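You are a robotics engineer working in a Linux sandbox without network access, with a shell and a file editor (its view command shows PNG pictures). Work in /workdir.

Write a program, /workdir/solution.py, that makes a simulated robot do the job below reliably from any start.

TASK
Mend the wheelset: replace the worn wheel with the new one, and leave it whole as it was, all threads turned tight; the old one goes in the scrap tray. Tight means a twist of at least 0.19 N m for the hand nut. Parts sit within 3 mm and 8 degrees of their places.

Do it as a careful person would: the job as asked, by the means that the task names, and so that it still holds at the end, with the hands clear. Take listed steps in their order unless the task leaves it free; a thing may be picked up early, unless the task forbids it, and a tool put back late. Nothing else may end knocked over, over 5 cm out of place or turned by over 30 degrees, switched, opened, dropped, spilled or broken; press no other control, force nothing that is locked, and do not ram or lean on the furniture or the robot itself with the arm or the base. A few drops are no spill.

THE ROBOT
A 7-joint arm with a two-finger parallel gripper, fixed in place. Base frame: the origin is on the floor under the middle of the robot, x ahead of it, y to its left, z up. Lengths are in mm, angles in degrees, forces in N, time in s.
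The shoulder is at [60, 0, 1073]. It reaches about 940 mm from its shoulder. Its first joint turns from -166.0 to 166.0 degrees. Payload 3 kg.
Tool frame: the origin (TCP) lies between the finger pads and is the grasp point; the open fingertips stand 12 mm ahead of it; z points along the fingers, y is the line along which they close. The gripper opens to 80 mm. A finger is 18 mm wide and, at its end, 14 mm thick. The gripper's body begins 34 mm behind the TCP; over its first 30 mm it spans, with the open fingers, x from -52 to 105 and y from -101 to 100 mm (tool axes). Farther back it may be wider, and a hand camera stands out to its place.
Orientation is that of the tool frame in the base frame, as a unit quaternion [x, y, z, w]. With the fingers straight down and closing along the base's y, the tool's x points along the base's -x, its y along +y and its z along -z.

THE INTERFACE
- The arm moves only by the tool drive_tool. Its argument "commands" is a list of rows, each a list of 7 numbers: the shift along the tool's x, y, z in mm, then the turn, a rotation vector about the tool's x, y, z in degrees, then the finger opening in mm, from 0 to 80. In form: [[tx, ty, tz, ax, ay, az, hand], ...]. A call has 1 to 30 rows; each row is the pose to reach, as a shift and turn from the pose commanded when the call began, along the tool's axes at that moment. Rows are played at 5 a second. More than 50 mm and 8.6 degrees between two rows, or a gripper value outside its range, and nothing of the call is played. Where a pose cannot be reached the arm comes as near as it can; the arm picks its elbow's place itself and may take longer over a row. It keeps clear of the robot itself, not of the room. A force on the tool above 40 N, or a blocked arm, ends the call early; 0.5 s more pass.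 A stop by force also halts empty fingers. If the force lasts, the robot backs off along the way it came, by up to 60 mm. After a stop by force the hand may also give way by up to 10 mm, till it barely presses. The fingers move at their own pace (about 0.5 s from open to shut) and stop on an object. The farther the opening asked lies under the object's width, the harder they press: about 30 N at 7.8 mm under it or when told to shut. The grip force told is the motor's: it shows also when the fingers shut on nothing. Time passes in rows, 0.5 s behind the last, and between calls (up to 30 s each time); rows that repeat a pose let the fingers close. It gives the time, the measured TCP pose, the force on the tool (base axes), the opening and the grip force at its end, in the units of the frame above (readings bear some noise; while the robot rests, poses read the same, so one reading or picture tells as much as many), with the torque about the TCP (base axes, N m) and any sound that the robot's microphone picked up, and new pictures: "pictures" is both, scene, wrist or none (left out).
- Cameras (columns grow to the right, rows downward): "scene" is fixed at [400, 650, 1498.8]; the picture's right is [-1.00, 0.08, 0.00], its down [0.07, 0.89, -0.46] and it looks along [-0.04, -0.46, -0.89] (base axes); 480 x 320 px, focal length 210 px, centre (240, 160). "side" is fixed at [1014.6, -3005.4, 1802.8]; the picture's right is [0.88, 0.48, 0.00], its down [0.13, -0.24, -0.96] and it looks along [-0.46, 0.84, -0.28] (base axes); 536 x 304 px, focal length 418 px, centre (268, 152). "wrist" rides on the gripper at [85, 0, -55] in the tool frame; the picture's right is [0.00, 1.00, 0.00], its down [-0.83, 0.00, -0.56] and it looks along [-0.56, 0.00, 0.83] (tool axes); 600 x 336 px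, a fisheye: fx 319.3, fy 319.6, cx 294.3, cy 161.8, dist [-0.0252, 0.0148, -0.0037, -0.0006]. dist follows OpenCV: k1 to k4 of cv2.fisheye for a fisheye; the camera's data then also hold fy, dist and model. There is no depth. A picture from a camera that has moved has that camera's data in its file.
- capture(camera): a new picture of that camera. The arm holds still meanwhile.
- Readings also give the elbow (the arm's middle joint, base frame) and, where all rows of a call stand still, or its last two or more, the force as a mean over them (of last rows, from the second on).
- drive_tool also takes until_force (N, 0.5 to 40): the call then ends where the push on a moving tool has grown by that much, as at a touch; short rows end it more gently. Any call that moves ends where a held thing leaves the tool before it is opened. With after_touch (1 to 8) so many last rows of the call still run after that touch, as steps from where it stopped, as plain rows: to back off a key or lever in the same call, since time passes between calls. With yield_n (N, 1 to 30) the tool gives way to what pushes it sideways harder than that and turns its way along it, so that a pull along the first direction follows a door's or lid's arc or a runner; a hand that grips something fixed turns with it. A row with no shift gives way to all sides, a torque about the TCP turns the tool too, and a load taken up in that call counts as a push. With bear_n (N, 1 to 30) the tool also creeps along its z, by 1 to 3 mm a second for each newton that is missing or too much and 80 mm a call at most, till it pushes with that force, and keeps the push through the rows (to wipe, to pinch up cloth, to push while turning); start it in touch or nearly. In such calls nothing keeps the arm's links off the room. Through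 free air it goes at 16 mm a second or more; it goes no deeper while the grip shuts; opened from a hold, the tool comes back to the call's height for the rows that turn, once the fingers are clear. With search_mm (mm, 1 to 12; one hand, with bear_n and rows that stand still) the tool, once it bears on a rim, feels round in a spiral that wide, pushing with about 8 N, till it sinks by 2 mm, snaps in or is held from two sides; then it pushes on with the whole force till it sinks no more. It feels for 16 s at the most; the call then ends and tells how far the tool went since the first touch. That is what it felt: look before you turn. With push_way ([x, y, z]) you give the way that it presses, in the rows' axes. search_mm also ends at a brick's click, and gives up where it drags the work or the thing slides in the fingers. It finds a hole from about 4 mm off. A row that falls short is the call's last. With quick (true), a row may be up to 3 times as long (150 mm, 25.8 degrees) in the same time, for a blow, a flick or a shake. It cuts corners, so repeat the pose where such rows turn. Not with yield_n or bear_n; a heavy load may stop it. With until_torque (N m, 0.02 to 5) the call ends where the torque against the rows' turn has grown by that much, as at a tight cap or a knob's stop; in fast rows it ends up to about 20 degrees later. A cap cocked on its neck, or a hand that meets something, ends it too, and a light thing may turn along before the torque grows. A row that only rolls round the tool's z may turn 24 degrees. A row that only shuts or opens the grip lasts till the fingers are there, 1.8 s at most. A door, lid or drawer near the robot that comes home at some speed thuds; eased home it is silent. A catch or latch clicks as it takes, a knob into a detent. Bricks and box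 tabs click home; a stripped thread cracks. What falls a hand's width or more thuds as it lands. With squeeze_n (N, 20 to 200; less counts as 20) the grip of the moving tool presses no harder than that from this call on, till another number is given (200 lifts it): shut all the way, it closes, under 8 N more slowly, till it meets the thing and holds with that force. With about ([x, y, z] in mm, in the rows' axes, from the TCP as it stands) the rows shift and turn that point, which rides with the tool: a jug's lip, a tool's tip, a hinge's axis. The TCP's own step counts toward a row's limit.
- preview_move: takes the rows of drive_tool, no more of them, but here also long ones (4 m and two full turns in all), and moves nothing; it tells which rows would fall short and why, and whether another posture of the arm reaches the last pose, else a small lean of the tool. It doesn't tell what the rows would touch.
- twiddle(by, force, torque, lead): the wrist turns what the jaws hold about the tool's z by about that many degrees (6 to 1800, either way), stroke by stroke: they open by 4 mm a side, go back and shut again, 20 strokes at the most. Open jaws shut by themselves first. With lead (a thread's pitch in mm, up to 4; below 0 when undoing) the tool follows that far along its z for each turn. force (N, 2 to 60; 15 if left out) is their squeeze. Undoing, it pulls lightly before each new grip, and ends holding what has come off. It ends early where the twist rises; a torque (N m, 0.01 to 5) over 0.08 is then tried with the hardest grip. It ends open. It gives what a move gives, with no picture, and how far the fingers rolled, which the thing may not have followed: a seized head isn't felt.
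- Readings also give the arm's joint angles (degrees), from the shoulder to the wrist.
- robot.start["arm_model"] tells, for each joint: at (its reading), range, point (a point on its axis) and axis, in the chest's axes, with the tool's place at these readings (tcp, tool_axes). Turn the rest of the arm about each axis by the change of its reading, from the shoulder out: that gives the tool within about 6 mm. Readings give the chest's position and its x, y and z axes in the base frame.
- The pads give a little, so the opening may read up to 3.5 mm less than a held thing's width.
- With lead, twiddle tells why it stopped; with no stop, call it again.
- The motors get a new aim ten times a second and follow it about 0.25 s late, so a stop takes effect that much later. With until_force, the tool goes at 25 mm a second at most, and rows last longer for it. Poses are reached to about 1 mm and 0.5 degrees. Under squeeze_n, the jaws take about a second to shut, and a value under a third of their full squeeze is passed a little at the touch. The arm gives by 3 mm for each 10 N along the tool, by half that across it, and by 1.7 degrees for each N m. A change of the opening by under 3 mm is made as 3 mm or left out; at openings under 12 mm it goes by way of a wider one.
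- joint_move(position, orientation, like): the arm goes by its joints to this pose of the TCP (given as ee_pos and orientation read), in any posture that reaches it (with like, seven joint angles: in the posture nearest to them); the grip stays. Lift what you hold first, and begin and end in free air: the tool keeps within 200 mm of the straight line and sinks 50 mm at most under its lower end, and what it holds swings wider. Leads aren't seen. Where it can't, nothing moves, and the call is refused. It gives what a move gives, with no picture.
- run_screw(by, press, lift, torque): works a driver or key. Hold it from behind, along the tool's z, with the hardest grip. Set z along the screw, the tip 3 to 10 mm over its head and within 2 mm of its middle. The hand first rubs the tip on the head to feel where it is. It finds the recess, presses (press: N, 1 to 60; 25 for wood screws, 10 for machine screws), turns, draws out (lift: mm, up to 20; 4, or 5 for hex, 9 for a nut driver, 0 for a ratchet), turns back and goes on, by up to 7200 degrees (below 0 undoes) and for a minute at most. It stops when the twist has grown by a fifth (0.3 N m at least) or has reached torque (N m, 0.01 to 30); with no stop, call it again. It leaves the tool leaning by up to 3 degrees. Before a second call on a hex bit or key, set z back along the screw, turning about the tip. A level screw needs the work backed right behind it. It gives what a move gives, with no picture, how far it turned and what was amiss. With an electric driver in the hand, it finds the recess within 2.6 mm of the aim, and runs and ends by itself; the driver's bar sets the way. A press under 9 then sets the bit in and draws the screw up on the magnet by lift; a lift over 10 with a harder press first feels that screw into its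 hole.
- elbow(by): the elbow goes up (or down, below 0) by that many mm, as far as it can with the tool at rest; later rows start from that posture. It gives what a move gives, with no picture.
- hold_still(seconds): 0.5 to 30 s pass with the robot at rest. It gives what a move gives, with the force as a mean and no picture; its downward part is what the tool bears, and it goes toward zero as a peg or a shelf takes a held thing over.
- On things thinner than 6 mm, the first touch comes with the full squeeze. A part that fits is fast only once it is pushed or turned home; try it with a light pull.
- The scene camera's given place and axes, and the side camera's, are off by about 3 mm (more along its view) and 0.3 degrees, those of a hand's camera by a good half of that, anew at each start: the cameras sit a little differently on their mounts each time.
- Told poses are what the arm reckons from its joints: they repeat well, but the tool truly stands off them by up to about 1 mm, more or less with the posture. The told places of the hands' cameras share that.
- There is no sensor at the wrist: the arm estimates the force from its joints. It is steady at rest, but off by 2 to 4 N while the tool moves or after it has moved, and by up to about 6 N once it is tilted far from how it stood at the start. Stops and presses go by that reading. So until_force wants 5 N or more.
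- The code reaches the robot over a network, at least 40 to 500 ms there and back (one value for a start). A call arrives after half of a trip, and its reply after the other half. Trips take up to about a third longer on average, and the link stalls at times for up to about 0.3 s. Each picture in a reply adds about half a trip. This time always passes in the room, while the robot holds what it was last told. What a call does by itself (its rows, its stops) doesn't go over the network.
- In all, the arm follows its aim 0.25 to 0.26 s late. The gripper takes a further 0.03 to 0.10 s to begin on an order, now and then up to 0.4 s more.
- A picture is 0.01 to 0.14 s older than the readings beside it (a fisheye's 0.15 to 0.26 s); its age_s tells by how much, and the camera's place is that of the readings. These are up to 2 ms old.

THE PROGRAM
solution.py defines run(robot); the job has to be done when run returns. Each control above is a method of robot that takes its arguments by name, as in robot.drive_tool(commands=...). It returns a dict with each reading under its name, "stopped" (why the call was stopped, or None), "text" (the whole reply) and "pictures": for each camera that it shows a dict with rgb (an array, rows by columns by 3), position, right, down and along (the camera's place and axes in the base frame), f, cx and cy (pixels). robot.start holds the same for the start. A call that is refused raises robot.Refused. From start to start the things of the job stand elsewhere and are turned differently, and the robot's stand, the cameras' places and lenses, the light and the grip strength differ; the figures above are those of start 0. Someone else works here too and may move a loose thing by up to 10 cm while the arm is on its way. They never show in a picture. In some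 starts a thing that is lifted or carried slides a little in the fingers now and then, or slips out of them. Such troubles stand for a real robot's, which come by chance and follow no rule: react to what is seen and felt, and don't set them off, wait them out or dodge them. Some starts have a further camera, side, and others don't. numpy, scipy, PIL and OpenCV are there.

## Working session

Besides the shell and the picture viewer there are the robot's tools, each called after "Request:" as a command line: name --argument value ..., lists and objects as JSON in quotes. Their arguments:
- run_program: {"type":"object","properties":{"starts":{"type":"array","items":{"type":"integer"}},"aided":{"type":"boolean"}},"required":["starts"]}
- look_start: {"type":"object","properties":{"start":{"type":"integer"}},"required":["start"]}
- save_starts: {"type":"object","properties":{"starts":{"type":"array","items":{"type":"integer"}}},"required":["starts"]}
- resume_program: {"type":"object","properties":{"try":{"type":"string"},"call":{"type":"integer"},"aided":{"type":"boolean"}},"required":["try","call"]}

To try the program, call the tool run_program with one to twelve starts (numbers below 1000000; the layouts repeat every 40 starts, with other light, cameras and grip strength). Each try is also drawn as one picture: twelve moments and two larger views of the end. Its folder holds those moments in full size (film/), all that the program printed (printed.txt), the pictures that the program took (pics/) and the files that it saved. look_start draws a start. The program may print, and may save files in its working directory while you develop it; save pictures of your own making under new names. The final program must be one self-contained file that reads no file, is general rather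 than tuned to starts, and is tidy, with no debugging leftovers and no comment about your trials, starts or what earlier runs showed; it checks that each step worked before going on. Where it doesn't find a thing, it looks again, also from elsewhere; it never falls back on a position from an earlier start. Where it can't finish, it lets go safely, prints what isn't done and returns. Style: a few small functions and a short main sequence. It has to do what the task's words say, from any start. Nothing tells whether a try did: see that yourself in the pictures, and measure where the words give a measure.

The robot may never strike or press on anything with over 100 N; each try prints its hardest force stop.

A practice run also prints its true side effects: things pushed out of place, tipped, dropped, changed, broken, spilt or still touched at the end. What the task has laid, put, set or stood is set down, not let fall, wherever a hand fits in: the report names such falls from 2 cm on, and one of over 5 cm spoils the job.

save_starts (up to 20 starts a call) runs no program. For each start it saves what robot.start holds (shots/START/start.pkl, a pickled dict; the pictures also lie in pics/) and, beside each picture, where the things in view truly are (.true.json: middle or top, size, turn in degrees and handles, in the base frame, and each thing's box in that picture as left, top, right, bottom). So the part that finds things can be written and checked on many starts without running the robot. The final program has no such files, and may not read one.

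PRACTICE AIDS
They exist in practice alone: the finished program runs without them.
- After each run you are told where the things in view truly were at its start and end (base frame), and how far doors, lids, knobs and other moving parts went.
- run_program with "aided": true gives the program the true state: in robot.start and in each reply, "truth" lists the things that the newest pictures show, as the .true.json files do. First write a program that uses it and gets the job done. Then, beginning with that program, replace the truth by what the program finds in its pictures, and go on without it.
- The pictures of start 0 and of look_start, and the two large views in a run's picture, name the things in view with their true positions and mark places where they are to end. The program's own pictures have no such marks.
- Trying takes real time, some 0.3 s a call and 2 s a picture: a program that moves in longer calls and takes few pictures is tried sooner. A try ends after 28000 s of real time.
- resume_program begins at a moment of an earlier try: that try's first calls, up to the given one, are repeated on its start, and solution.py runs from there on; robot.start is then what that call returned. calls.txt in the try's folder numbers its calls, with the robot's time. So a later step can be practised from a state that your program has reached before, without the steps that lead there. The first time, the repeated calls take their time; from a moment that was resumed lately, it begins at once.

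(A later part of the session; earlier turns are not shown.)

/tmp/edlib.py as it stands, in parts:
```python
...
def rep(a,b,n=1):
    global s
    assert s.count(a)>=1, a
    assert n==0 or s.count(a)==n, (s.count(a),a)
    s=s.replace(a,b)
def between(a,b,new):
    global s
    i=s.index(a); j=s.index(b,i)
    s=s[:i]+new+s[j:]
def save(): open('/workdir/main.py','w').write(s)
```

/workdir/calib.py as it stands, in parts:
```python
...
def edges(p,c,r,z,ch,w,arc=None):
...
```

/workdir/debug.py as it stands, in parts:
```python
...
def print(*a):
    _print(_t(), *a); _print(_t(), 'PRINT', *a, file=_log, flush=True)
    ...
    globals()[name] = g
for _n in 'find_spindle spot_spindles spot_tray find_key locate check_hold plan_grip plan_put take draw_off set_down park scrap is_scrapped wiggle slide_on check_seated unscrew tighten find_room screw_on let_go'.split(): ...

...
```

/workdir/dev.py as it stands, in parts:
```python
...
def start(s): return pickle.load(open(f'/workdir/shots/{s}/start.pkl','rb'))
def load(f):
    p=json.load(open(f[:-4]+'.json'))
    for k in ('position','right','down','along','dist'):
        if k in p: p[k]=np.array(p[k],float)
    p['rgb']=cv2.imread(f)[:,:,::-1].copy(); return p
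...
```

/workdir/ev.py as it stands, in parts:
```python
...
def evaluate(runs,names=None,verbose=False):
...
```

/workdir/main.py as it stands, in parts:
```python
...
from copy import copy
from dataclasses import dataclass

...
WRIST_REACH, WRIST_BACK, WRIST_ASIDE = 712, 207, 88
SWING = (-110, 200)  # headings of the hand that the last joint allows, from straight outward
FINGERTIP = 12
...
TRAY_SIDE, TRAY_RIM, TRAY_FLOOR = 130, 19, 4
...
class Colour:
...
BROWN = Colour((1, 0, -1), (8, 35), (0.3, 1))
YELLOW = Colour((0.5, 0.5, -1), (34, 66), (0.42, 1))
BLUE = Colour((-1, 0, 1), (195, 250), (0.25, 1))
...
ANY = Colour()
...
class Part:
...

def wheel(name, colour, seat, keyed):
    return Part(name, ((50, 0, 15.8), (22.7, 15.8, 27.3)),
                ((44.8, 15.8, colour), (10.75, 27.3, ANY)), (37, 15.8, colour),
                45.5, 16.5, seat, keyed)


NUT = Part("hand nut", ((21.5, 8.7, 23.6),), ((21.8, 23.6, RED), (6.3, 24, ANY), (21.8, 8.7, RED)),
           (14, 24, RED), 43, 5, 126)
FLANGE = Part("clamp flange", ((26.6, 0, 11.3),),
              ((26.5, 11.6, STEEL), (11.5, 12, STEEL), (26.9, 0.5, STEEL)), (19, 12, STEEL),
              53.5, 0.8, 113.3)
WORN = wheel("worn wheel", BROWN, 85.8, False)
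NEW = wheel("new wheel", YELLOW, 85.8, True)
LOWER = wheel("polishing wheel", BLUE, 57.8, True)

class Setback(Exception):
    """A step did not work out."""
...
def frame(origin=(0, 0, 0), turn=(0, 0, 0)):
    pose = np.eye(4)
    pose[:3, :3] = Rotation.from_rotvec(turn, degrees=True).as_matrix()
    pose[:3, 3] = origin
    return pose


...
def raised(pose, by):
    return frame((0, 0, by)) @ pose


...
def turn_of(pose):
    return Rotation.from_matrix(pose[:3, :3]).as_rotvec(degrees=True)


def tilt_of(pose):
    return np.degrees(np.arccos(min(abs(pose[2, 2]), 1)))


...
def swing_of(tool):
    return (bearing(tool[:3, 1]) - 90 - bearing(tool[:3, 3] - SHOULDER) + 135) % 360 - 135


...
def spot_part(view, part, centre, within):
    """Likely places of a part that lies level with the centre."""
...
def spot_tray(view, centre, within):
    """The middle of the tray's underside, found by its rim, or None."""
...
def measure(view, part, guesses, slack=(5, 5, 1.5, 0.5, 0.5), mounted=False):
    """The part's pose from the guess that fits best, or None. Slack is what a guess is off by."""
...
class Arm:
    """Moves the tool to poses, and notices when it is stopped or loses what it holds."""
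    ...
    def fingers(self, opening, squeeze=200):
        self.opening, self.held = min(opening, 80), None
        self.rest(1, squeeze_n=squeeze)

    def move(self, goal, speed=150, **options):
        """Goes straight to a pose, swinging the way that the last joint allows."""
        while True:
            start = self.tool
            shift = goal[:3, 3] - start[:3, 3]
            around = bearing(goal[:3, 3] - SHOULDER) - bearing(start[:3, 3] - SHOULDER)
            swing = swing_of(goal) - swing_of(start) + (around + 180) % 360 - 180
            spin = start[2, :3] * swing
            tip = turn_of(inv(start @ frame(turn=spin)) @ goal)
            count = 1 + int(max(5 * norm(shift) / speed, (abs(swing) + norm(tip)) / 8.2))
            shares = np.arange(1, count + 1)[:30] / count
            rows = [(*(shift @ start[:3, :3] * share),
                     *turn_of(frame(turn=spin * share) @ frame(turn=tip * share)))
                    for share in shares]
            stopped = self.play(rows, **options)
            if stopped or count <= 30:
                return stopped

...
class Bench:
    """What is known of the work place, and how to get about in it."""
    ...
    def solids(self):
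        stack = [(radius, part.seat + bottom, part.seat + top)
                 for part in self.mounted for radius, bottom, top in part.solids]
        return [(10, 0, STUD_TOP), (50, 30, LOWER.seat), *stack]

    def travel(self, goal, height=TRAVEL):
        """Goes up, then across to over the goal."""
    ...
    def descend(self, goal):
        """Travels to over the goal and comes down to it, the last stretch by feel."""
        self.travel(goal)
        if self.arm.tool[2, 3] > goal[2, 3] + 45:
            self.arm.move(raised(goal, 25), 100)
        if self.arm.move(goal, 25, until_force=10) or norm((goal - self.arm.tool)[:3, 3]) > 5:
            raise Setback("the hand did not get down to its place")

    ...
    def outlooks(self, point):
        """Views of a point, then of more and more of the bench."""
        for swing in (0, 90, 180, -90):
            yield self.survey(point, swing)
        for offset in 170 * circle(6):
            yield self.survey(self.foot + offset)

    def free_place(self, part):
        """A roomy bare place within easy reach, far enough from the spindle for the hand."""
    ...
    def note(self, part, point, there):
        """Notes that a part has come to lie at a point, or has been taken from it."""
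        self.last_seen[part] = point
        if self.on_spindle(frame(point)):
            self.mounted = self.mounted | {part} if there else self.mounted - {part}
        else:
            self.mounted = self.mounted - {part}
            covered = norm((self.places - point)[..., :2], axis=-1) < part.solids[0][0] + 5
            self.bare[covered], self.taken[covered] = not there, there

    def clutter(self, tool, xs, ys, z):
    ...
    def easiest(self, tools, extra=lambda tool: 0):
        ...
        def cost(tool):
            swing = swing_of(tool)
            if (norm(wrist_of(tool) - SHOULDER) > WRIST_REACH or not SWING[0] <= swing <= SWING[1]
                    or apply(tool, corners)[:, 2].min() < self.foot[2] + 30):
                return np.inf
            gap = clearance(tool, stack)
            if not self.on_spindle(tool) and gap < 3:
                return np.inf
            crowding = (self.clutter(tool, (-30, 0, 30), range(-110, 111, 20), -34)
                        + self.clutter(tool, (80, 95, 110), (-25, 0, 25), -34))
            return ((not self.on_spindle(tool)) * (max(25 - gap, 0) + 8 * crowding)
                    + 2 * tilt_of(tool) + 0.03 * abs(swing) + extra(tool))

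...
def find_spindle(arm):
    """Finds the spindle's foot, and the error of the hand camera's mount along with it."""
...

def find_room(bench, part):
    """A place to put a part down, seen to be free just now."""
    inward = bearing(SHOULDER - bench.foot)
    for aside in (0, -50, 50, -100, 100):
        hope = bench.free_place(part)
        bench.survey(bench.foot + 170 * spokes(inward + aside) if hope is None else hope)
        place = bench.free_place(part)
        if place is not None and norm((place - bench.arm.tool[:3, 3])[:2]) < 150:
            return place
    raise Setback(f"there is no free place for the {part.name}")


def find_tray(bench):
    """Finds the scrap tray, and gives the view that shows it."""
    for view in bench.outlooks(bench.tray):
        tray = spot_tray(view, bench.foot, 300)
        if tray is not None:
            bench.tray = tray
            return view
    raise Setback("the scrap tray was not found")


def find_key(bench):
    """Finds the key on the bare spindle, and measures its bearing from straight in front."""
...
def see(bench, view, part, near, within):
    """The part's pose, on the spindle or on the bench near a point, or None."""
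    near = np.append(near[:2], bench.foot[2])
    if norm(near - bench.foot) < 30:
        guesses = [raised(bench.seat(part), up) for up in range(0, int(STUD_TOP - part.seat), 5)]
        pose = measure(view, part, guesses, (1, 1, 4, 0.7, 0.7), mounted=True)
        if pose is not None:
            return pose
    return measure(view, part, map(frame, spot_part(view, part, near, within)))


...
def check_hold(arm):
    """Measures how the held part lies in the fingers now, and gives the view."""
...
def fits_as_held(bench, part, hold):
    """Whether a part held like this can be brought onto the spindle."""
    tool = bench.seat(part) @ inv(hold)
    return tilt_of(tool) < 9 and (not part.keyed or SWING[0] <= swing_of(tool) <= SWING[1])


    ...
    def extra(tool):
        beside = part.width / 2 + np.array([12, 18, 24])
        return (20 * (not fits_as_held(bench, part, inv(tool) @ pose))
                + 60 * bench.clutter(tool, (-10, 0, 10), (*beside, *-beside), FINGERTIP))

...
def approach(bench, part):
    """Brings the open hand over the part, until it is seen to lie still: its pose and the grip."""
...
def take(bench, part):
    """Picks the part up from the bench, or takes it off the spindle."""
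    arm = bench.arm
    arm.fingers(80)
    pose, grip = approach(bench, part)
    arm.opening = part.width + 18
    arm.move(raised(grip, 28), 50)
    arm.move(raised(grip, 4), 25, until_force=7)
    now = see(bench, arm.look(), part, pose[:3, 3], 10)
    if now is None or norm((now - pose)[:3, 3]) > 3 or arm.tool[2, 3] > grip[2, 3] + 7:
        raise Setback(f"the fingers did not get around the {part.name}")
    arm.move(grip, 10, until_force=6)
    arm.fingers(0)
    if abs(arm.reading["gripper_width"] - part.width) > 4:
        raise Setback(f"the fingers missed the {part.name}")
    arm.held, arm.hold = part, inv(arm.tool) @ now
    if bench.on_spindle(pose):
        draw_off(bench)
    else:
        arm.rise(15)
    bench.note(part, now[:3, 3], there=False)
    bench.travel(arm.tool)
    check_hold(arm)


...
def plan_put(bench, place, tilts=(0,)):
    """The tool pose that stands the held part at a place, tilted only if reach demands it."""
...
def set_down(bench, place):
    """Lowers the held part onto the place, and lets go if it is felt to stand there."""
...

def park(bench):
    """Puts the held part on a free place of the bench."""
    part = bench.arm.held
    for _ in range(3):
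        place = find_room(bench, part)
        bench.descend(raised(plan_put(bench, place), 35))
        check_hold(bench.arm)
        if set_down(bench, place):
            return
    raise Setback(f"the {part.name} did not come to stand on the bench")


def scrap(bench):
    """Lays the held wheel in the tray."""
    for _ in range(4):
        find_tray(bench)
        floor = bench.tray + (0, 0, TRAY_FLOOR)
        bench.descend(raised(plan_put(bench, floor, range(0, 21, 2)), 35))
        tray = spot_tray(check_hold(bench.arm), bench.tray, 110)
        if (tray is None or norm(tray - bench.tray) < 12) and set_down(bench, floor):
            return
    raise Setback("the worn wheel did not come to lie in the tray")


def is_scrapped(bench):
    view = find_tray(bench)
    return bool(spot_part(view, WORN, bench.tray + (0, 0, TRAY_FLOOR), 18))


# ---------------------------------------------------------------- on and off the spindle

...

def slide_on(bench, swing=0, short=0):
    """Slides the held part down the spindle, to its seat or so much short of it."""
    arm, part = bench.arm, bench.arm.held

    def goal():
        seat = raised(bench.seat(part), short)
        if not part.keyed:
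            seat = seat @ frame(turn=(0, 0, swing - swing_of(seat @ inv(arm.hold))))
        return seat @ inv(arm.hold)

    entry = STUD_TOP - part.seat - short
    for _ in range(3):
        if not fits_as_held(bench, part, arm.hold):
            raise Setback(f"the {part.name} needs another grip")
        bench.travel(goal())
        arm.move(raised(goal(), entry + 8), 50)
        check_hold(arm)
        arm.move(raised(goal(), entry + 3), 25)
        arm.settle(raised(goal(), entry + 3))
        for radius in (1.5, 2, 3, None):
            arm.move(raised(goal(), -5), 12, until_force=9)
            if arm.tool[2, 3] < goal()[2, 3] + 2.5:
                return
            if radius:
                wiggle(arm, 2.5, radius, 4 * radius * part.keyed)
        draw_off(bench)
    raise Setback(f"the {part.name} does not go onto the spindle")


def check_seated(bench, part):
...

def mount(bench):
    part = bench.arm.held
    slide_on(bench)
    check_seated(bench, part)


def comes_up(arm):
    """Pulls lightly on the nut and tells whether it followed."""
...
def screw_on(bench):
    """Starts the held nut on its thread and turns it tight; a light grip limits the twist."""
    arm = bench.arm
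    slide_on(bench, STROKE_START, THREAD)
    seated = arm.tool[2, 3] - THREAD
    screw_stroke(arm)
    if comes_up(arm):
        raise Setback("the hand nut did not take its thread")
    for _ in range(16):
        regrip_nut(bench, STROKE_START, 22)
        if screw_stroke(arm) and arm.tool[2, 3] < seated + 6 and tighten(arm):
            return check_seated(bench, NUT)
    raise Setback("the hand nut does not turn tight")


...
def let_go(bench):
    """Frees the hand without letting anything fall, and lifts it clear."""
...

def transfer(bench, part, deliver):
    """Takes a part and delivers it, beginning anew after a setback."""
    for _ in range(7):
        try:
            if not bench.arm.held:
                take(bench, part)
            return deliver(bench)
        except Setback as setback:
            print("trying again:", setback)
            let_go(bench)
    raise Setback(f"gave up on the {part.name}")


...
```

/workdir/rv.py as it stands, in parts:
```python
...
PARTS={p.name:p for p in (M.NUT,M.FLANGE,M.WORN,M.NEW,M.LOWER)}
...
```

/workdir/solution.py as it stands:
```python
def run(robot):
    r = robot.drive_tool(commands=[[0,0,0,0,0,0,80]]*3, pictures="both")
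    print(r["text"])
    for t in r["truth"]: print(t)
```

View /workdir/runs/013_start15/film.png

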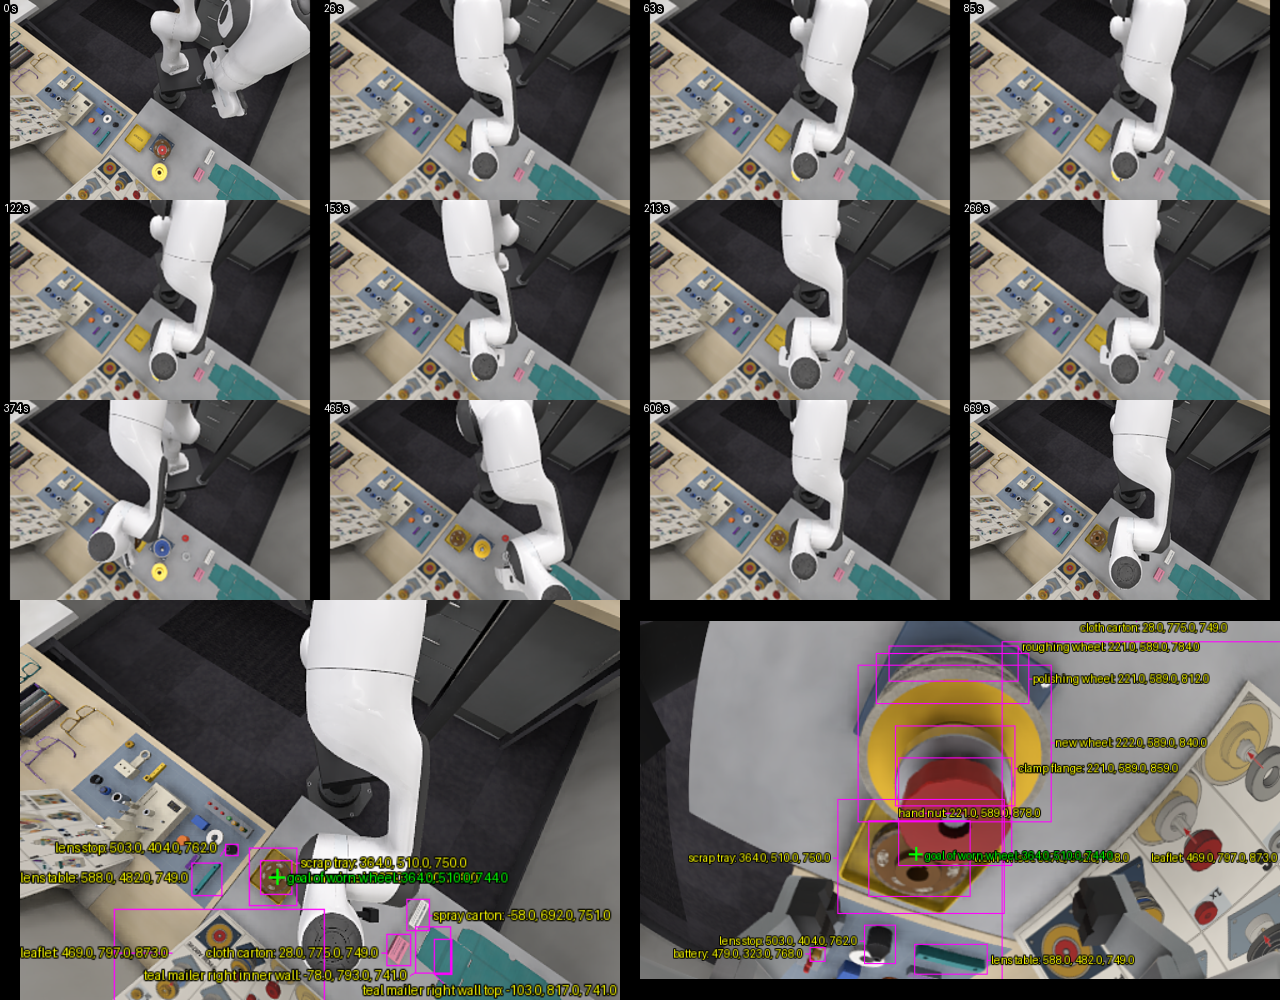

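```bash
cd /workdir && cat main.py debug.py > solution.py; cat ov.py ev.py; python3 ov.py worn 013_start38:28,30 013_start15:31,33
```

```text
"""overlay of the last edge search: ov.py part run:i,j ..."""
from ev import *
name=sys.argv[1]; part=[p for n,p in PARTS.items() if name in n][0]; ims=[]
_f=M.find_edges
def fe(view,points,*a):
    global last; r=_f(view,points,*a); last=(view.project(points[0]),*r); return r
M.find_edges=fe
for a in sys.argv[2:]:
    run,idx=a.split(':')
    for i in map(int,idx.split(',')):
        v,m=view(run,i); T=true_pose(m,part.name)
        held=m['held']==part.name
        foot=true_pose(metas(run)[0],'hand nut')[:2,3]; mounted=not held and np.linalg.norm(T[:2,3]-foot)<5
        g=v.arm.tool@m['hold'] if held else T
        p,sh=M.fit_edges(v,part,g,np.array((3,.3,3,.2,3) if held else (5,5,1.5,.5,.5)),part.solids+((10.5,0,M.STUD_TOP-part.seat),)*bool(mounted))
        mod,pix,ac,found=last; lo=mod.min(0)-12; hi=mod.max(0)+12; k=min(520/(hi-lo)[0],400/(hi-lo)[1])
        im=cv2.warpAffine(v.picture['rgb'][:,:,::-1].copy(),np.float32([[k,0,-lo[0]*k],[0,k,-lo[1]*k]]),(520,400),flags=cv2.INTER_CUBIC)
        for q,e,f in zip(mod,pix,found):
            cv2.circle(im,tuple(np.int32((q-lo)*k).tolist()),1,(255,0,0),-1)
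            cv2.circle(im,tuple(np.int32((e-lo)*k).tolist()),1,(0,255,0) if f else (0,0,255),-1)
        cv2.putText(im,f'{run}:{i} {sh:.2f}',(3,12),0,0.4,(0,255,0),1); ims.append(im)
while len(ims)%3: ims.append(0*ims[0])
cv2.imwrite('/workdir/v/a.png',np.vstack([np.hstack(ims[i:i+3]) for i in range(0,len(ims),3)]))
"""offline evaluation of the measurements logged in aided runs"""
from rv import *
import re,sys
def cases(run):
    out=[];i=None
    for l in open(f'/workdir/runs/{run}/log.txt'):
        m=re.search(r'VIEW (\d+)',l)
        if m: i=int(m.group(1))
        m=re.search(r'MEASURE (\w+ \w+)',l)
        if m and i>6 and (i,m.group(1)) not in out: out.append((i,m.group(1)))
    return out
def true_pose(m,name):
    t=[t for t in m['truth'] or [] if t['name']==name]
    if not t: return None
    t=t[0]; return M.frame(np.array(t['centre'])-(0,0,t['size'][2]/2),(0,0,t['yaw']-90))
def evaluate(runs,names=None,verbose=False):
    rng=np.random.default_rng(0); res={}
    for run in runs:
        for i,name in cases(run):
            if names and name not in names: continue
            v,m=view(run,i); part=PARTS[name]; T=true_pose(m,name)
            if T is None: continue
            foot=true_pose(metas(run)[0],'hand nut')[:2,3]
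            held=m['held']==name; mounted=not held and np.linalg.norm(T[:2,3]-foot)<5
            if held: g=v.arm.tool@m['hold']; slack=(3,.3,3,.2,3)
            else: g=M.frame(T[:3,3]+rng.normal(0,1,3)*(1,1,.5)); slack=(1,1,4,.7,.7) if mounted else (5,5,1.5,.5,.5)
            if held:
                ax=m['hold'][:3,2]; g=v.arm.tool@M.frame(m['hold'][:3,3]*(1,0,1),(0,np.degrees(np.arctan2(ax[0],ax[2])),0))
            solids=part.solids+((10.5,0,M.STUD_TOP-part.seat),)*bool(mounted)
            p,sh=M.fit_edges(v,part,g,np.array(slack),solids)
            h=14 if 'wheel' in name else 6 if 'fl' in name else 12
            e=M.apply(p,(0,0,h))-M.apply(T,(0,0,h)); k=np.nan
            if part.keyed:
                q=M.with_keyway(v,part,p,solids) if M.with_keyway.__code__.co_argcount==4 else M.with_keyway(v,p,solids)
                k=99 if q is None else (M.bearing(q[:3,0])-M.bearing(T[:3,0])+180)%360-180
            kind='held' if held else 'mounted' if mounted else 'lying'
            if M.tilt_of(v.arm.tool)>12: kind+='-leant'
            res.setdefault((name,kind),[]).append((sh,np.linalg.norm(e[:2]),abs(e[2]),abs(k),f'{run}:{i}'))
    for k,r in sorted(res.items()):
        a=np.array([x[:4] for x in r])
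        print(f'{k[0]:16s}{k[1]:12s} n {len(r):3d} share min {a[:,0].min():.2f} med {np.median(a[:,0]):.2f} | xy mean {a[:,1].mean():.2f} max {a[:,1].max():.2f} | z max {a[:,2].max():.2f} | key mean {a[:,3].mean():.1f} max {a[:,3].max():.1f}', r[a[:,0].argmin()][4], r[a[:,1].argmax()][4], r[a[:,3].argmax()][4])
    return res
if __name__=='__main__':
    evaluate([r.split('/')[-1] for a in sys.argv[1:] for r in sorted(glob.glob(f'/workdir/runs/{a}*'))])
```

View /workdir/v/a.png

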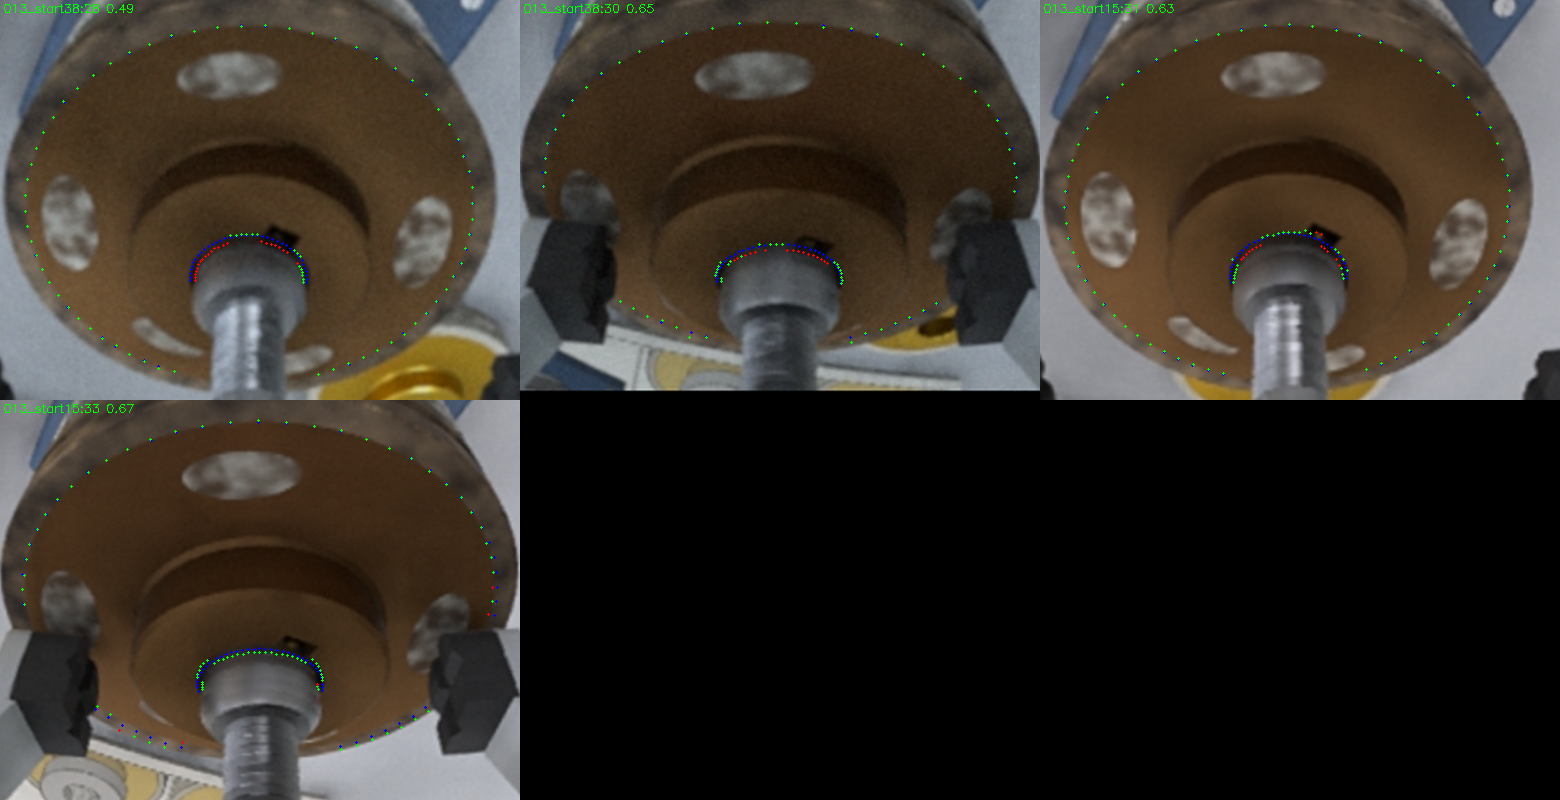

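```bash
cd /workdir && cat > t1.py <<'EOF'
from ev import *
import dataclasses, sys
runs=[r.split('/')[-1] for a in ('012','013') for r in sorted(glob.glob(f'/workdir/runs/{a}*'))]
names=['worn wheel','new wheel','polishing wheel']
mode=sys.argv[1]
for n in names:
    p=PARTS[n]; c=p.face[2]
    if mode=='neg': PARTS[n]=dataclasses.replace(p,edges=(p.edges[0],(10.75,27.3,M.Colour(tuple(-np.array(c.contrast))))))
evaluate(runs,names)
EOF
nproc; (python3 t1.py old > /tmp/o1 &  python3 t1.py neg > /tmp/o2; wait); cat /tmp/o1; echo; cat /tmp/o2
```

```text
2
new wheel       held         n  32 share min 0.83 med 0.92 | xy mean 0.60 max 1.55 | z max 1.32 | key mean 1.4 max 3.3 013_start38:61 013_start36:40 012_start5:37
new wheel       held-leant   n  19 share min 0.86 med 0.91 | xy mean 0.50 max 0.81 | z max 1.05 | key mean 9.4 max 99.0 012_start16:53 012_start16:47 012_start16:43
new wheel       lying        n 123 share min 0.66 med 0.96 | xy mean 0.72 max 2.84 | z max 1.59 | key mean 1.0 max 2.9 013_start22:35 013_start38:55 013_start37:35
new wheel       lying-leant  n   3 share min 0.82 med 0.91 | xy mean 0.38 max 0.41 | z max 0.63 | key mean 1.8 max 2.3 012_start16:42 012_start16:40 012_start16:41
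new wheel       mounted      n  24 share min 0.81 med 0.92 | xy mean 0.62 max 1.59 | z max 0.78 | key mean 11.8 max 99.0 013_start36:54 013_start36:51 013_start36:50
polishing wheel mounted      n  32 share min 0.79 med 0.87 | xy mean 0.68 max 1.50 | z max 1.11 | key mean 0.7 max 5.0 013_start9:33 013_start36:34 013_start20:33
worn wheel      held         n  36 share min 0.18 med 0.82 | xy mean 0.72 max 4.28 | z max 8.73 | key mean nan max nan 013_start38:51 013_start38:51 012_start16:26
worn wheel      lying        n   5 share min 0.86 med 0.94 | xy mean 0.86 max 2.09 | z max 0.59 | key mean nan max nan 013_start15:49 013_start15:45 013_start15:45
worn wheel      mounted      n 103 share min 0.43 med 0.80 | xy mean 0.76 max 2.13 | z max 4.23 | key mean nan max nan 013_start35:27 013_start38:42 012_start16:22

new wheel       held         n  32 share min 0.66 med 0.91 | xy mean 0.61 max 1.55 | z max 1.29 | key mean 1.5 max 5.3 013_start18:40 013_start36:40 013_start6:43
new wheel       held-leant   n  19 share min 0.65 med 0.72 | xy mean 0.50 max 0.78 | z max 1.80 | key mean 9.5 max 99.0 012_start16:43 012_start16:47 012_start16:43
new wheel       lying        n 123 share min 0.11 med 0.94 | xy mean 0.72 max 2.86 | z max 1.56 | key mean 1.2 max 4.0 013_start6:45 013_start38:55 013_start6:39
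new wheel       lying-leant  n   3 share min 0.84 med 0.94 | xy mean 0.44 max 0.53 | z max 0.62 | key mean 1.0 max 1.3 012_start16:42 012_start16:40 012_start16:41
new wheel       mounted      n  24 share min 0.86 med 0.93 | xy mean 0.63 max 1.62 | z max 0.74 | key mean 11.8 max 99.0 013_start6:52 013_start36:51 013_start36:50
polishing wheel mounted      n  32 share min 0.46 med 0.67 | xy mean 0.69 max 1.51 | z max 1.20 | key mean 1.0 max 5.3 013_start6:34 013_start36:34 013_start20:33
worn wheel      held         n  36 share min 0.58 med 0.75 | xy mean 0.67 max 1.79 | z max 1.43 | key mean nan max nan 012_start16:35 013_start20:31 012_start16:26
worn wheel      lying        n   5 share min 0.83 med 0.93 | xy mean 0.82 max 1.87 | z max 0.73 | key mean nan max nan 013_start15:49 013_start15:45 013_start15:45
worn wheel      mounted      n 103 share min 0.79 med 0.93 | xy mean 0.74 max 2.09 | z max 1.67 | key mean nan max nan 013_start37:24 013_start36:24 012_start16:22
```

```bash
cd /workdir && cat > t1.py <<'EOF'
from ev import *
import dataclasses, sys
runs=[r.split('/')[-1] for a in ('012','013') for r in sorted(glob.glob(f'/workdir/runs/{a}*'))]
n='worn wheel'; p=PARTS[n]
PARTS[n]=dataclasses.replace(p,edges=(p.edges[0],(10.75,27.3,M.Colour((-1,0,float(sys.argv[1]))))))
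evaluate(runs,[n])
EOF
(python3 t1.py 0.5 > /tmp/o1 &  python3 t1.py 0.75 > /tmp/o2; wait); cat /tmp/o1; echo; cat /tmp/o2; sed -n 325,350p runs/013_start36/log.txt | grep -E "PLAN|HOLD|KEY|MEASURE" | cut -c1-200; grep -E "KEY |FOOT" runs/013_start36/log.txt;  grep -E "KEY |FOOT" runs/013_start6/log.txt; sed -n 330,440p runs/013_start6/log.txt | grep -E "PLAN|HOLD"; sed -n 350,440p runs/013_start36/log.txt | grep -E "PLAN|HOLD"
```

```text
worn wheel      held         n  36 share min 0.62 med 0.83 | xy mean 0.62 max 1.77 | z max 1.38 | key mean nan max nan 012_start16:35 013_start20:31 012_start16:26
worn wheel      lying        n   5 share min 0.85 med 0.90 | xy mean 0.88 max 2.16 | z max 0.61 | key mean nan max nan 013_start15:49 013_start15:45 013_start15:45
worn wheel      mounted      n 103 share min 0.73 med 0.92 | xy mean 0.76 max 2.18 | z max 1.58 | key mean nan max nan 013_start9:24 013_start36:24 012_start16:22

worn wheel      held         n  36 share min 0.68 med 0.80 | xy mean 0.65 max 1.79 | z max 1.36 | key mean nan max nan 013_start33:37 013_start20:31 012_start16:26
worn wheel      lying        n   5 share min 0.86 med 0.92 | xy mean 0.85 max 2.06 | z max 0.66 | key mean nan max nan 013_start15:49 013_start15:45 013_start15:45
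worn wheel      mounted      n 103 share min 0.74 med 0.93 | xy mean 0.76 max 2.21 | z max 1.58 | key mean nan max nan 013_start9:24 013_start36:24 012_start16:22
 355.2   MEASURE new wheel  [0.92] [229.98 683.81 740.28] tilt 0.4 x -117.7 TRUE [230.0, 684.0, 754.0] tilt 0 key -120.0 ERR [ 0.03 -0.26  0.28] 0.4 KEYERR 2.3
 356.7   MEASURE new wheel  [0.91] [230.   683.78 740.27] tilt 0.3 x -118.4 TRUE [230.0, 684.0, 754.0] tilt 0 key -120.0 ERR [ 0.05 -0.29  0.27] 0.3 KEYERR 1.6
 361.6   MEASURE new wheel  [0.94] [230.25 683.58 740.5 ] tilt 0.4 x -118.2 TRUE [230.0, 684.0, 754.0] tilt 0 key -120.0 ERR [ 0.29 -0.5   0.5 ] 0.4 KEYERR 1.8
 371.7   MEASURE new wheel held [0.88] [229.52 683.73 908.3 ] tilt 0.3 x -117.2 TRUE [228.0, 684.0, 922.0] tilt 0 key -120.0 ERR [ 1.51 -0.34  0.3 ] 0.3 KEYERR 2.8
 371.7   HOLD [-0.61 -0.14 27.9 ] axis [-0.2   0.04] yaw -151.5
  40.0   FOOT [241.01 572.75 740.7 ] shift [ 83.32  -1.39 -55.69]
 332.9   KEY -90.8131251127203
  38.8   FOOT [623.11 310.55 740.8 ] shift [ 83.     0.86 -53.34]
 339.5   KEY -179.268481765998
 350.0   PLAN [740.13 451.12 771.32] swing -15 tilt 9.0
 372.9   HOLD [ 3.22 -0.15 29.36] axis [-9.02 -0.03] yaw -71.2
 379.9   PLAN [687.79 444.47 770.3 ] swing -106 tilt 9.1
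 389.1   HOLD [ 3.24 -0.04 29.44] axis [-9.21 -0.04] yaw -72.0
 411.5   PLAN [687.6  442.29 770.15] swing 180 tilt 0.0
 438.1   HOLD [ 0.24 -0.16 28.19] axis [-0.12 -0.01] yaw -144.7
 442.7   HOLD [ 0.17 -0.2  28.32] axis [-0.14  0.01] yaw -145.3
 378.8   PLAN [ 88.69 677.06 768.6 ] swing 26 tilt 0.2
 386.1   HOLD [-0.5  -0.15 27.74] axis [-0.32  0.03] yaw -149.9
 407.4   PLAN [ 89.33 677.27 769.14] swing -40 tilt 0.0
 431.9   HOLD [-0.31  0.18 28.33] axis [0.03 0.05] yaw 145.4
 440.2   HOLD [-0.48  0.21 28.74] axis [0.03 0.05] yaw 146.9
```

```bash
cd /workdir && cat /tmp/edlib.py && cat > /tmp/e1.py <<'EOF'
exec(open('/tmp/edlib.py').read())
rep("from dataclasses import dataclass", "from dataclasses import dataclass, replace")
rep("SWING = (-110, 200)", "SWING = (-120, 210)")
rep('''def wheel(name, colour, seat, keyed):
    return Part(name, ((50, 0, 15.8), (22.7, 15.8, 27.3)),
                ((44.8, 15.8, colour), (10.75, 27.3, ANY)), (37, 15.8, colour),''',
'''def wheel(name, colour, bore, seat, keyed):
    return Part(name, ((50, 0, 15.8), (22.7, 15.8, 27.3)),
                ((44.8, 15.8, colour), (10.75, 27.3, bore)), (37, 15.8, colour),''')
rep('''WORN = wheel("worn wheel", BROWN, 85.8, False)
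NEW = wheel("new wheel", YELLOW, 85.8, True)
LOWER = wheel("polishing wheel", BLUE, 57.8, True)''',
'''WORN = wheel("worn wheel", BROWN, Colour((-1, 0, 0.7)), 85.8, False)
NEW = wheel("new wheel", YELLOW, ANY, 85.8, True)
LOWER = wheel("polishing wheel", BLUE, ANY, 57.8, True)''')
rep('''            spin = start[2, :3] * swing
            tip = turn_of(inv(start @ frame(turn=spin)) @ goal)
''','''            tip = turn_of(inv(start) @ goal @ frame(turn=(0, 0, swing)))
''')
rep('''*turn_of(frame(turn=spin * share) @ frame(turn=tip * share)))''',
    '''*turn_of(frame(turn=tip * share) @ frame(turn=(0, 0, -swing * share))))''')
rep('''                    + 2 * tilt_of(tool) + 0.03 * abs(swing) + extra(tool))''',
    '''                    + 2 * tilt_of(tool) + 0.03 * abs(swing - swing_of(self.arm.tool)) + extra(tool))''')
between('def find_room(', 'def find_tray(', '''def find_room(bench, part):
    """A free place to put a part down; looks about if none is known."""
    views = bench.outlooks(bench.foot)
    while (place := bench.free_place(part)) is None:
        if next(views, None) is None:
            raise Setback(f"there is no free place for the {part.name}")
    return place


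''')
rep('''        pose = measure(view, part, guesses, (1, 1, 4, 0.7, 0.7), mounted=True)''',
    '''        pose = measure(view, replace(part, keyed=False), guesses, (1, 1, 4, 0.7, 0.7), mounted=True)''')
rep("return tilt_of(tool) < 9 and", "return tilt_of(tool) < 11 and")
rep('''    arm = bench.arm
    arm.fingers(80)
    pose, grip = approach(bench, part)''','''    arm = bench.arm
    if arm.held is part:
        return
    arm.fingers(80)
    pose, grip = approach(bench, part)''')
rep('''    bench.note(part, now[:3, 3], there=False)
    bench.travel(arm.tool)
    check_hold(arm)
''','''    bench.note(part, now[:3, 3], there=False)
''')
between('def park(', '# ---------------------------------------------------------------- on and off', '''def park(bench):
    """Puts the held part on a free place of the bench."""
    part = bench.arm.held
    for _ in range(3):
        place = find_room(bench, part)
        bench.descend(raised(plan_put(bench, place), 35))
        check_hold(bench.arm)
        if set_down(bench, place):
            return
        bench.mark(place, part, taken=True)
    raise Setback(f"the {part.name} did not come to stand on the bench")


def lay_in_tray(bench):
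    """Lays the held wheel in the tray, following the tray if it has been moved."""
    for _ in range(3):
        floor = bench.tray + (0, 0, TRAY_FLOOR)
        bench.descend(raised(plan_put(bench, floor, range(0, 21, 2)), 35))
        tray = spot_tray(check_hold(bench.arm), bench.tray, 110)
        if tray is not None and norm(tray - bench.tray) > 12:
            bench.tray = tray
        elif set_down(bench, floor):
            return
    raise Setback("the worn wheel did not come to lie in the tray")


''')
rep('''            covered = norm((self.places - point)[..., :2], axis=-1) < part.solids[0][0] + 5
            self.bare[covered], self.taken[covered] = not there, there
''','''            self.mark(point, part, taken=there)

    def mark(self, point, part, taken):
        covered = norm((self.places - point)[..., :2], axis=-1) < part.solids[0][0] + 5
        self.bare[covered], self.taken[covered] = not taken, taken
''')
rep('''def slide_on(bench, swing=0, short=0):''','''def slide_on(bench, swing, short=0):''')
rep('''        bench.travel(goal())
        arm.move(raised(goal(), entry + 8), 50)
        check_hold(arm)''','''        bench.travel(frame((goal() - arm.tool)[:3, 3]) @ arm.tool)
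        arm.move(raised(goal(), entry + 12), 50)
        check_hold(arm)''')
rep('''def mount(bench):
    part = bench.arm.held
    slide_on(bench)
    check_seated(bench, part)


''','')
s=s[:s.index('def transfer(')]+'''def take_off(bench, part):
    take(bench, part)
    park(bench)


def scrap(bench, part):
    if not bench.arm.held:
        find_tray(bench)
    take(bench, part)
    lay_in_tray(bench)
    view = find_tray(bench)
    if not spot_part(view, part, bench.tray + (0, 0, TRAY_FLOOR), 18):
        raise Setback(f"the {part.name} is not seen in the tray")


def put_on(bench, part):
    if part.keyed and bench.key is None:
        find_key(bench)
    take(bench, part)
    if part is NUT:
        screw_on(bench)
    else:
        slide_on(bench, np.clip(swing_of(bench.arm.tool), -90, 180))
    check_seated(bench, part)


def persist(bench, step, part):
    """Does a step, beginning anew after a setback."""
    for _ in range(7):
        try:
            return step(bench, part)
        except Setback as setback:
            print("trying again:", setback)
            let_go(bench)
    raise Setback(f"gave up on the {part.name}")


def run(robot):
    arm, bench = Arm(robot), None
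    steps = [(take_off, NUT), (take_off, FLANGE), (scrap, WORN),
             (put_on, NEW), (put_on, FLANGE), (put_on, NUT)]
    try:
        bench = Bench(arm, find_spindle(arm))
        while steps:
            persist(bench, *steps[0])
            steps.pop(0)
        print("the wheel set is mended")
    except (Setback, robot.Refused) as reason:
        left = [f"{step.__name__.replace('_', ' ')} the {part.name}" for step, part in steps]
        print(f"stopped: {reason}; not done:", ", ".join(left))
    if bench:
        let_go(bench)
'''
rep('''            return check_seated(bench, NUT)''','''            return''')
save()
EOF
python3 /tmp/e1.py && diff main_v2.py main.py | grep -c . && python3 -m pyflakes main.py; python3 -c "
import pickle;s=pickle.load(open('shots/0/start.pkl','rb'));print([j['range'] for j in s['arm_model']['joints']] if 'joints' in s['arm_model'] else s['arm_model'])"; grep -h -A1 -E "HOLD" runs/01[23]*/log.txt >/dev/null; for f in runs/01[23]*/log.txt; do grep -E "> spot_tray \[|spot_tray None" $f | awk '{printf "%s %s | ", $4,$5}'; echo; done
```

```text
s=open('/workdir/main.py').read()
def rep(a,b,n=1):
    global s
    assert s.count(a)>=1, a
    assert n==0 or s.count(a)==n, (s.count(a),a)
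    s=s.replace(a,b)
def between(a,b,new):
    global s
    i=s.index(a); j=s.index(b,i)
    s=s[:i]+new+s[j:]
def save(): open('/workdir/main.py','w').write(s)
188
{'at': [68.45, -18.9, -4.17, 125.43, -1.41, 73.43, 64.89], 'range': [[-164.0, 164.0], [-99.0, 99.0], [-164.0, 164.0], [6.0, 174.0], [-164.0, 164.0], [-33.0, 179.0], [-209.0, 119.0]], 'point': [[60.0, 0.0, 0.0], [60.0, 0.0, 0.0], [22.4, -95.2, 299.0], [56.6, -25.0, 325.6], [224.5, 328.7, 295.2], [224.5, 328.7, 295.2], [261.8, 408.4, 188.2]], 'axis': [[0.0, 0.0, 1.0], [-0.9301, 0.3674, 0.0], [-0.119, -0.3013, 0.9461], [-0.9024, 0.4303, 0.0235], [0.4065, 0.868, -0.2851], [-0.9056, 0.4241, -0.0001], [0.0001, 0.0, -1.0]], 'slides': [False, False, False, False, False, False, False], 'tcp': [261.8, 408.4, 88.2], 'tool_axes': [[-1.0, -0.0003, -0.0001], [-0.0003, 1.0, 0.0], [0.0001, 0.0, -1.0]]}
[765.64 152.26 | None  | None  | None  | None  | None  | None  | None  | [763.14 152.26 | [768.14 149.76 | [765.64 152.26 | 
[361.22 579.75 | None  | None  | None  | None  | None  | None  | None  | None  | [361.22 579.75 | [366.22 577.25 | [363.72 579.75 | 
[783.07 226.16 | None  | None  | None  | None  | None  | [788.07 228.66 | [788.07 226.16 | [785.57 226.16 | 
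[345.61 765.39 | [345.61 762.89 | [348.11 765.39 | [348.11 765.39 | 
[363.92 509.25 | [366.42 509.25 | [366.42 511.75 | [366.42 509.25 | [363.92 506.75 | 
[765.6 152.66 | [770.6 155.16 | [768.1 152.66 | [765.6 152.66 | 
[419.14 505.6 | [416.64 503.1 | [416.64 503.1 | [416.64 503.1 | 
[573.46 435.82 | [578.46 440.82 | [578.46 435.82 | [573.46 435.82 | 
[347.95 767.91 | [347.95 765.41 | [350.45 767.91 | [350.45 767.91 | 
[765.53 102.31 | [780.53 104.81 | [768.03 99.81 | [793.03 104.81 | [770.53 102.31 | [805.53 104.81 | [770.53 99.81 | [765.53 102.31 | [768.03 99.81 | [765.53 102.31 | 
[ 615.14 | [ 615.14 | [ 615.14 | [ 612.64 | 
[396.01 612.75 | [398.51 615.25 | [396.01 617.75 | [396.01 612.75 | 
[714.45 438.81 | [716.95 438.81 | [719.45 438.81 | [716.95 438.81 | 
[668.01 152.18 | [673.01 152.18 | [668.01 152.18 | [668.01 152.18 | 
[665.61 153.05 | [673.11 153.05 | [668.11 150.55 | [665.61 150.55 | 
[597.37 615.02 | [594.87 615.02 | [597.37 617.52 | [597.37 617.52 | 
python3.13: No module named pyflakes
```

```bash
cd /workdir && sed -i 's/SWING = (-120, 210)/SWING = (-110, 200)/' main.py && sed -i 's/park scrap is_scrapped wiggle/park lay_in_tray wiggle/' debug.py && cat main.py debug.py > solution.py && (cd /tmp && python3 -c "
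import runpy; m=runpy.run_path('/workdir/solution.py'); print('ok')")
```

```text
ok
```

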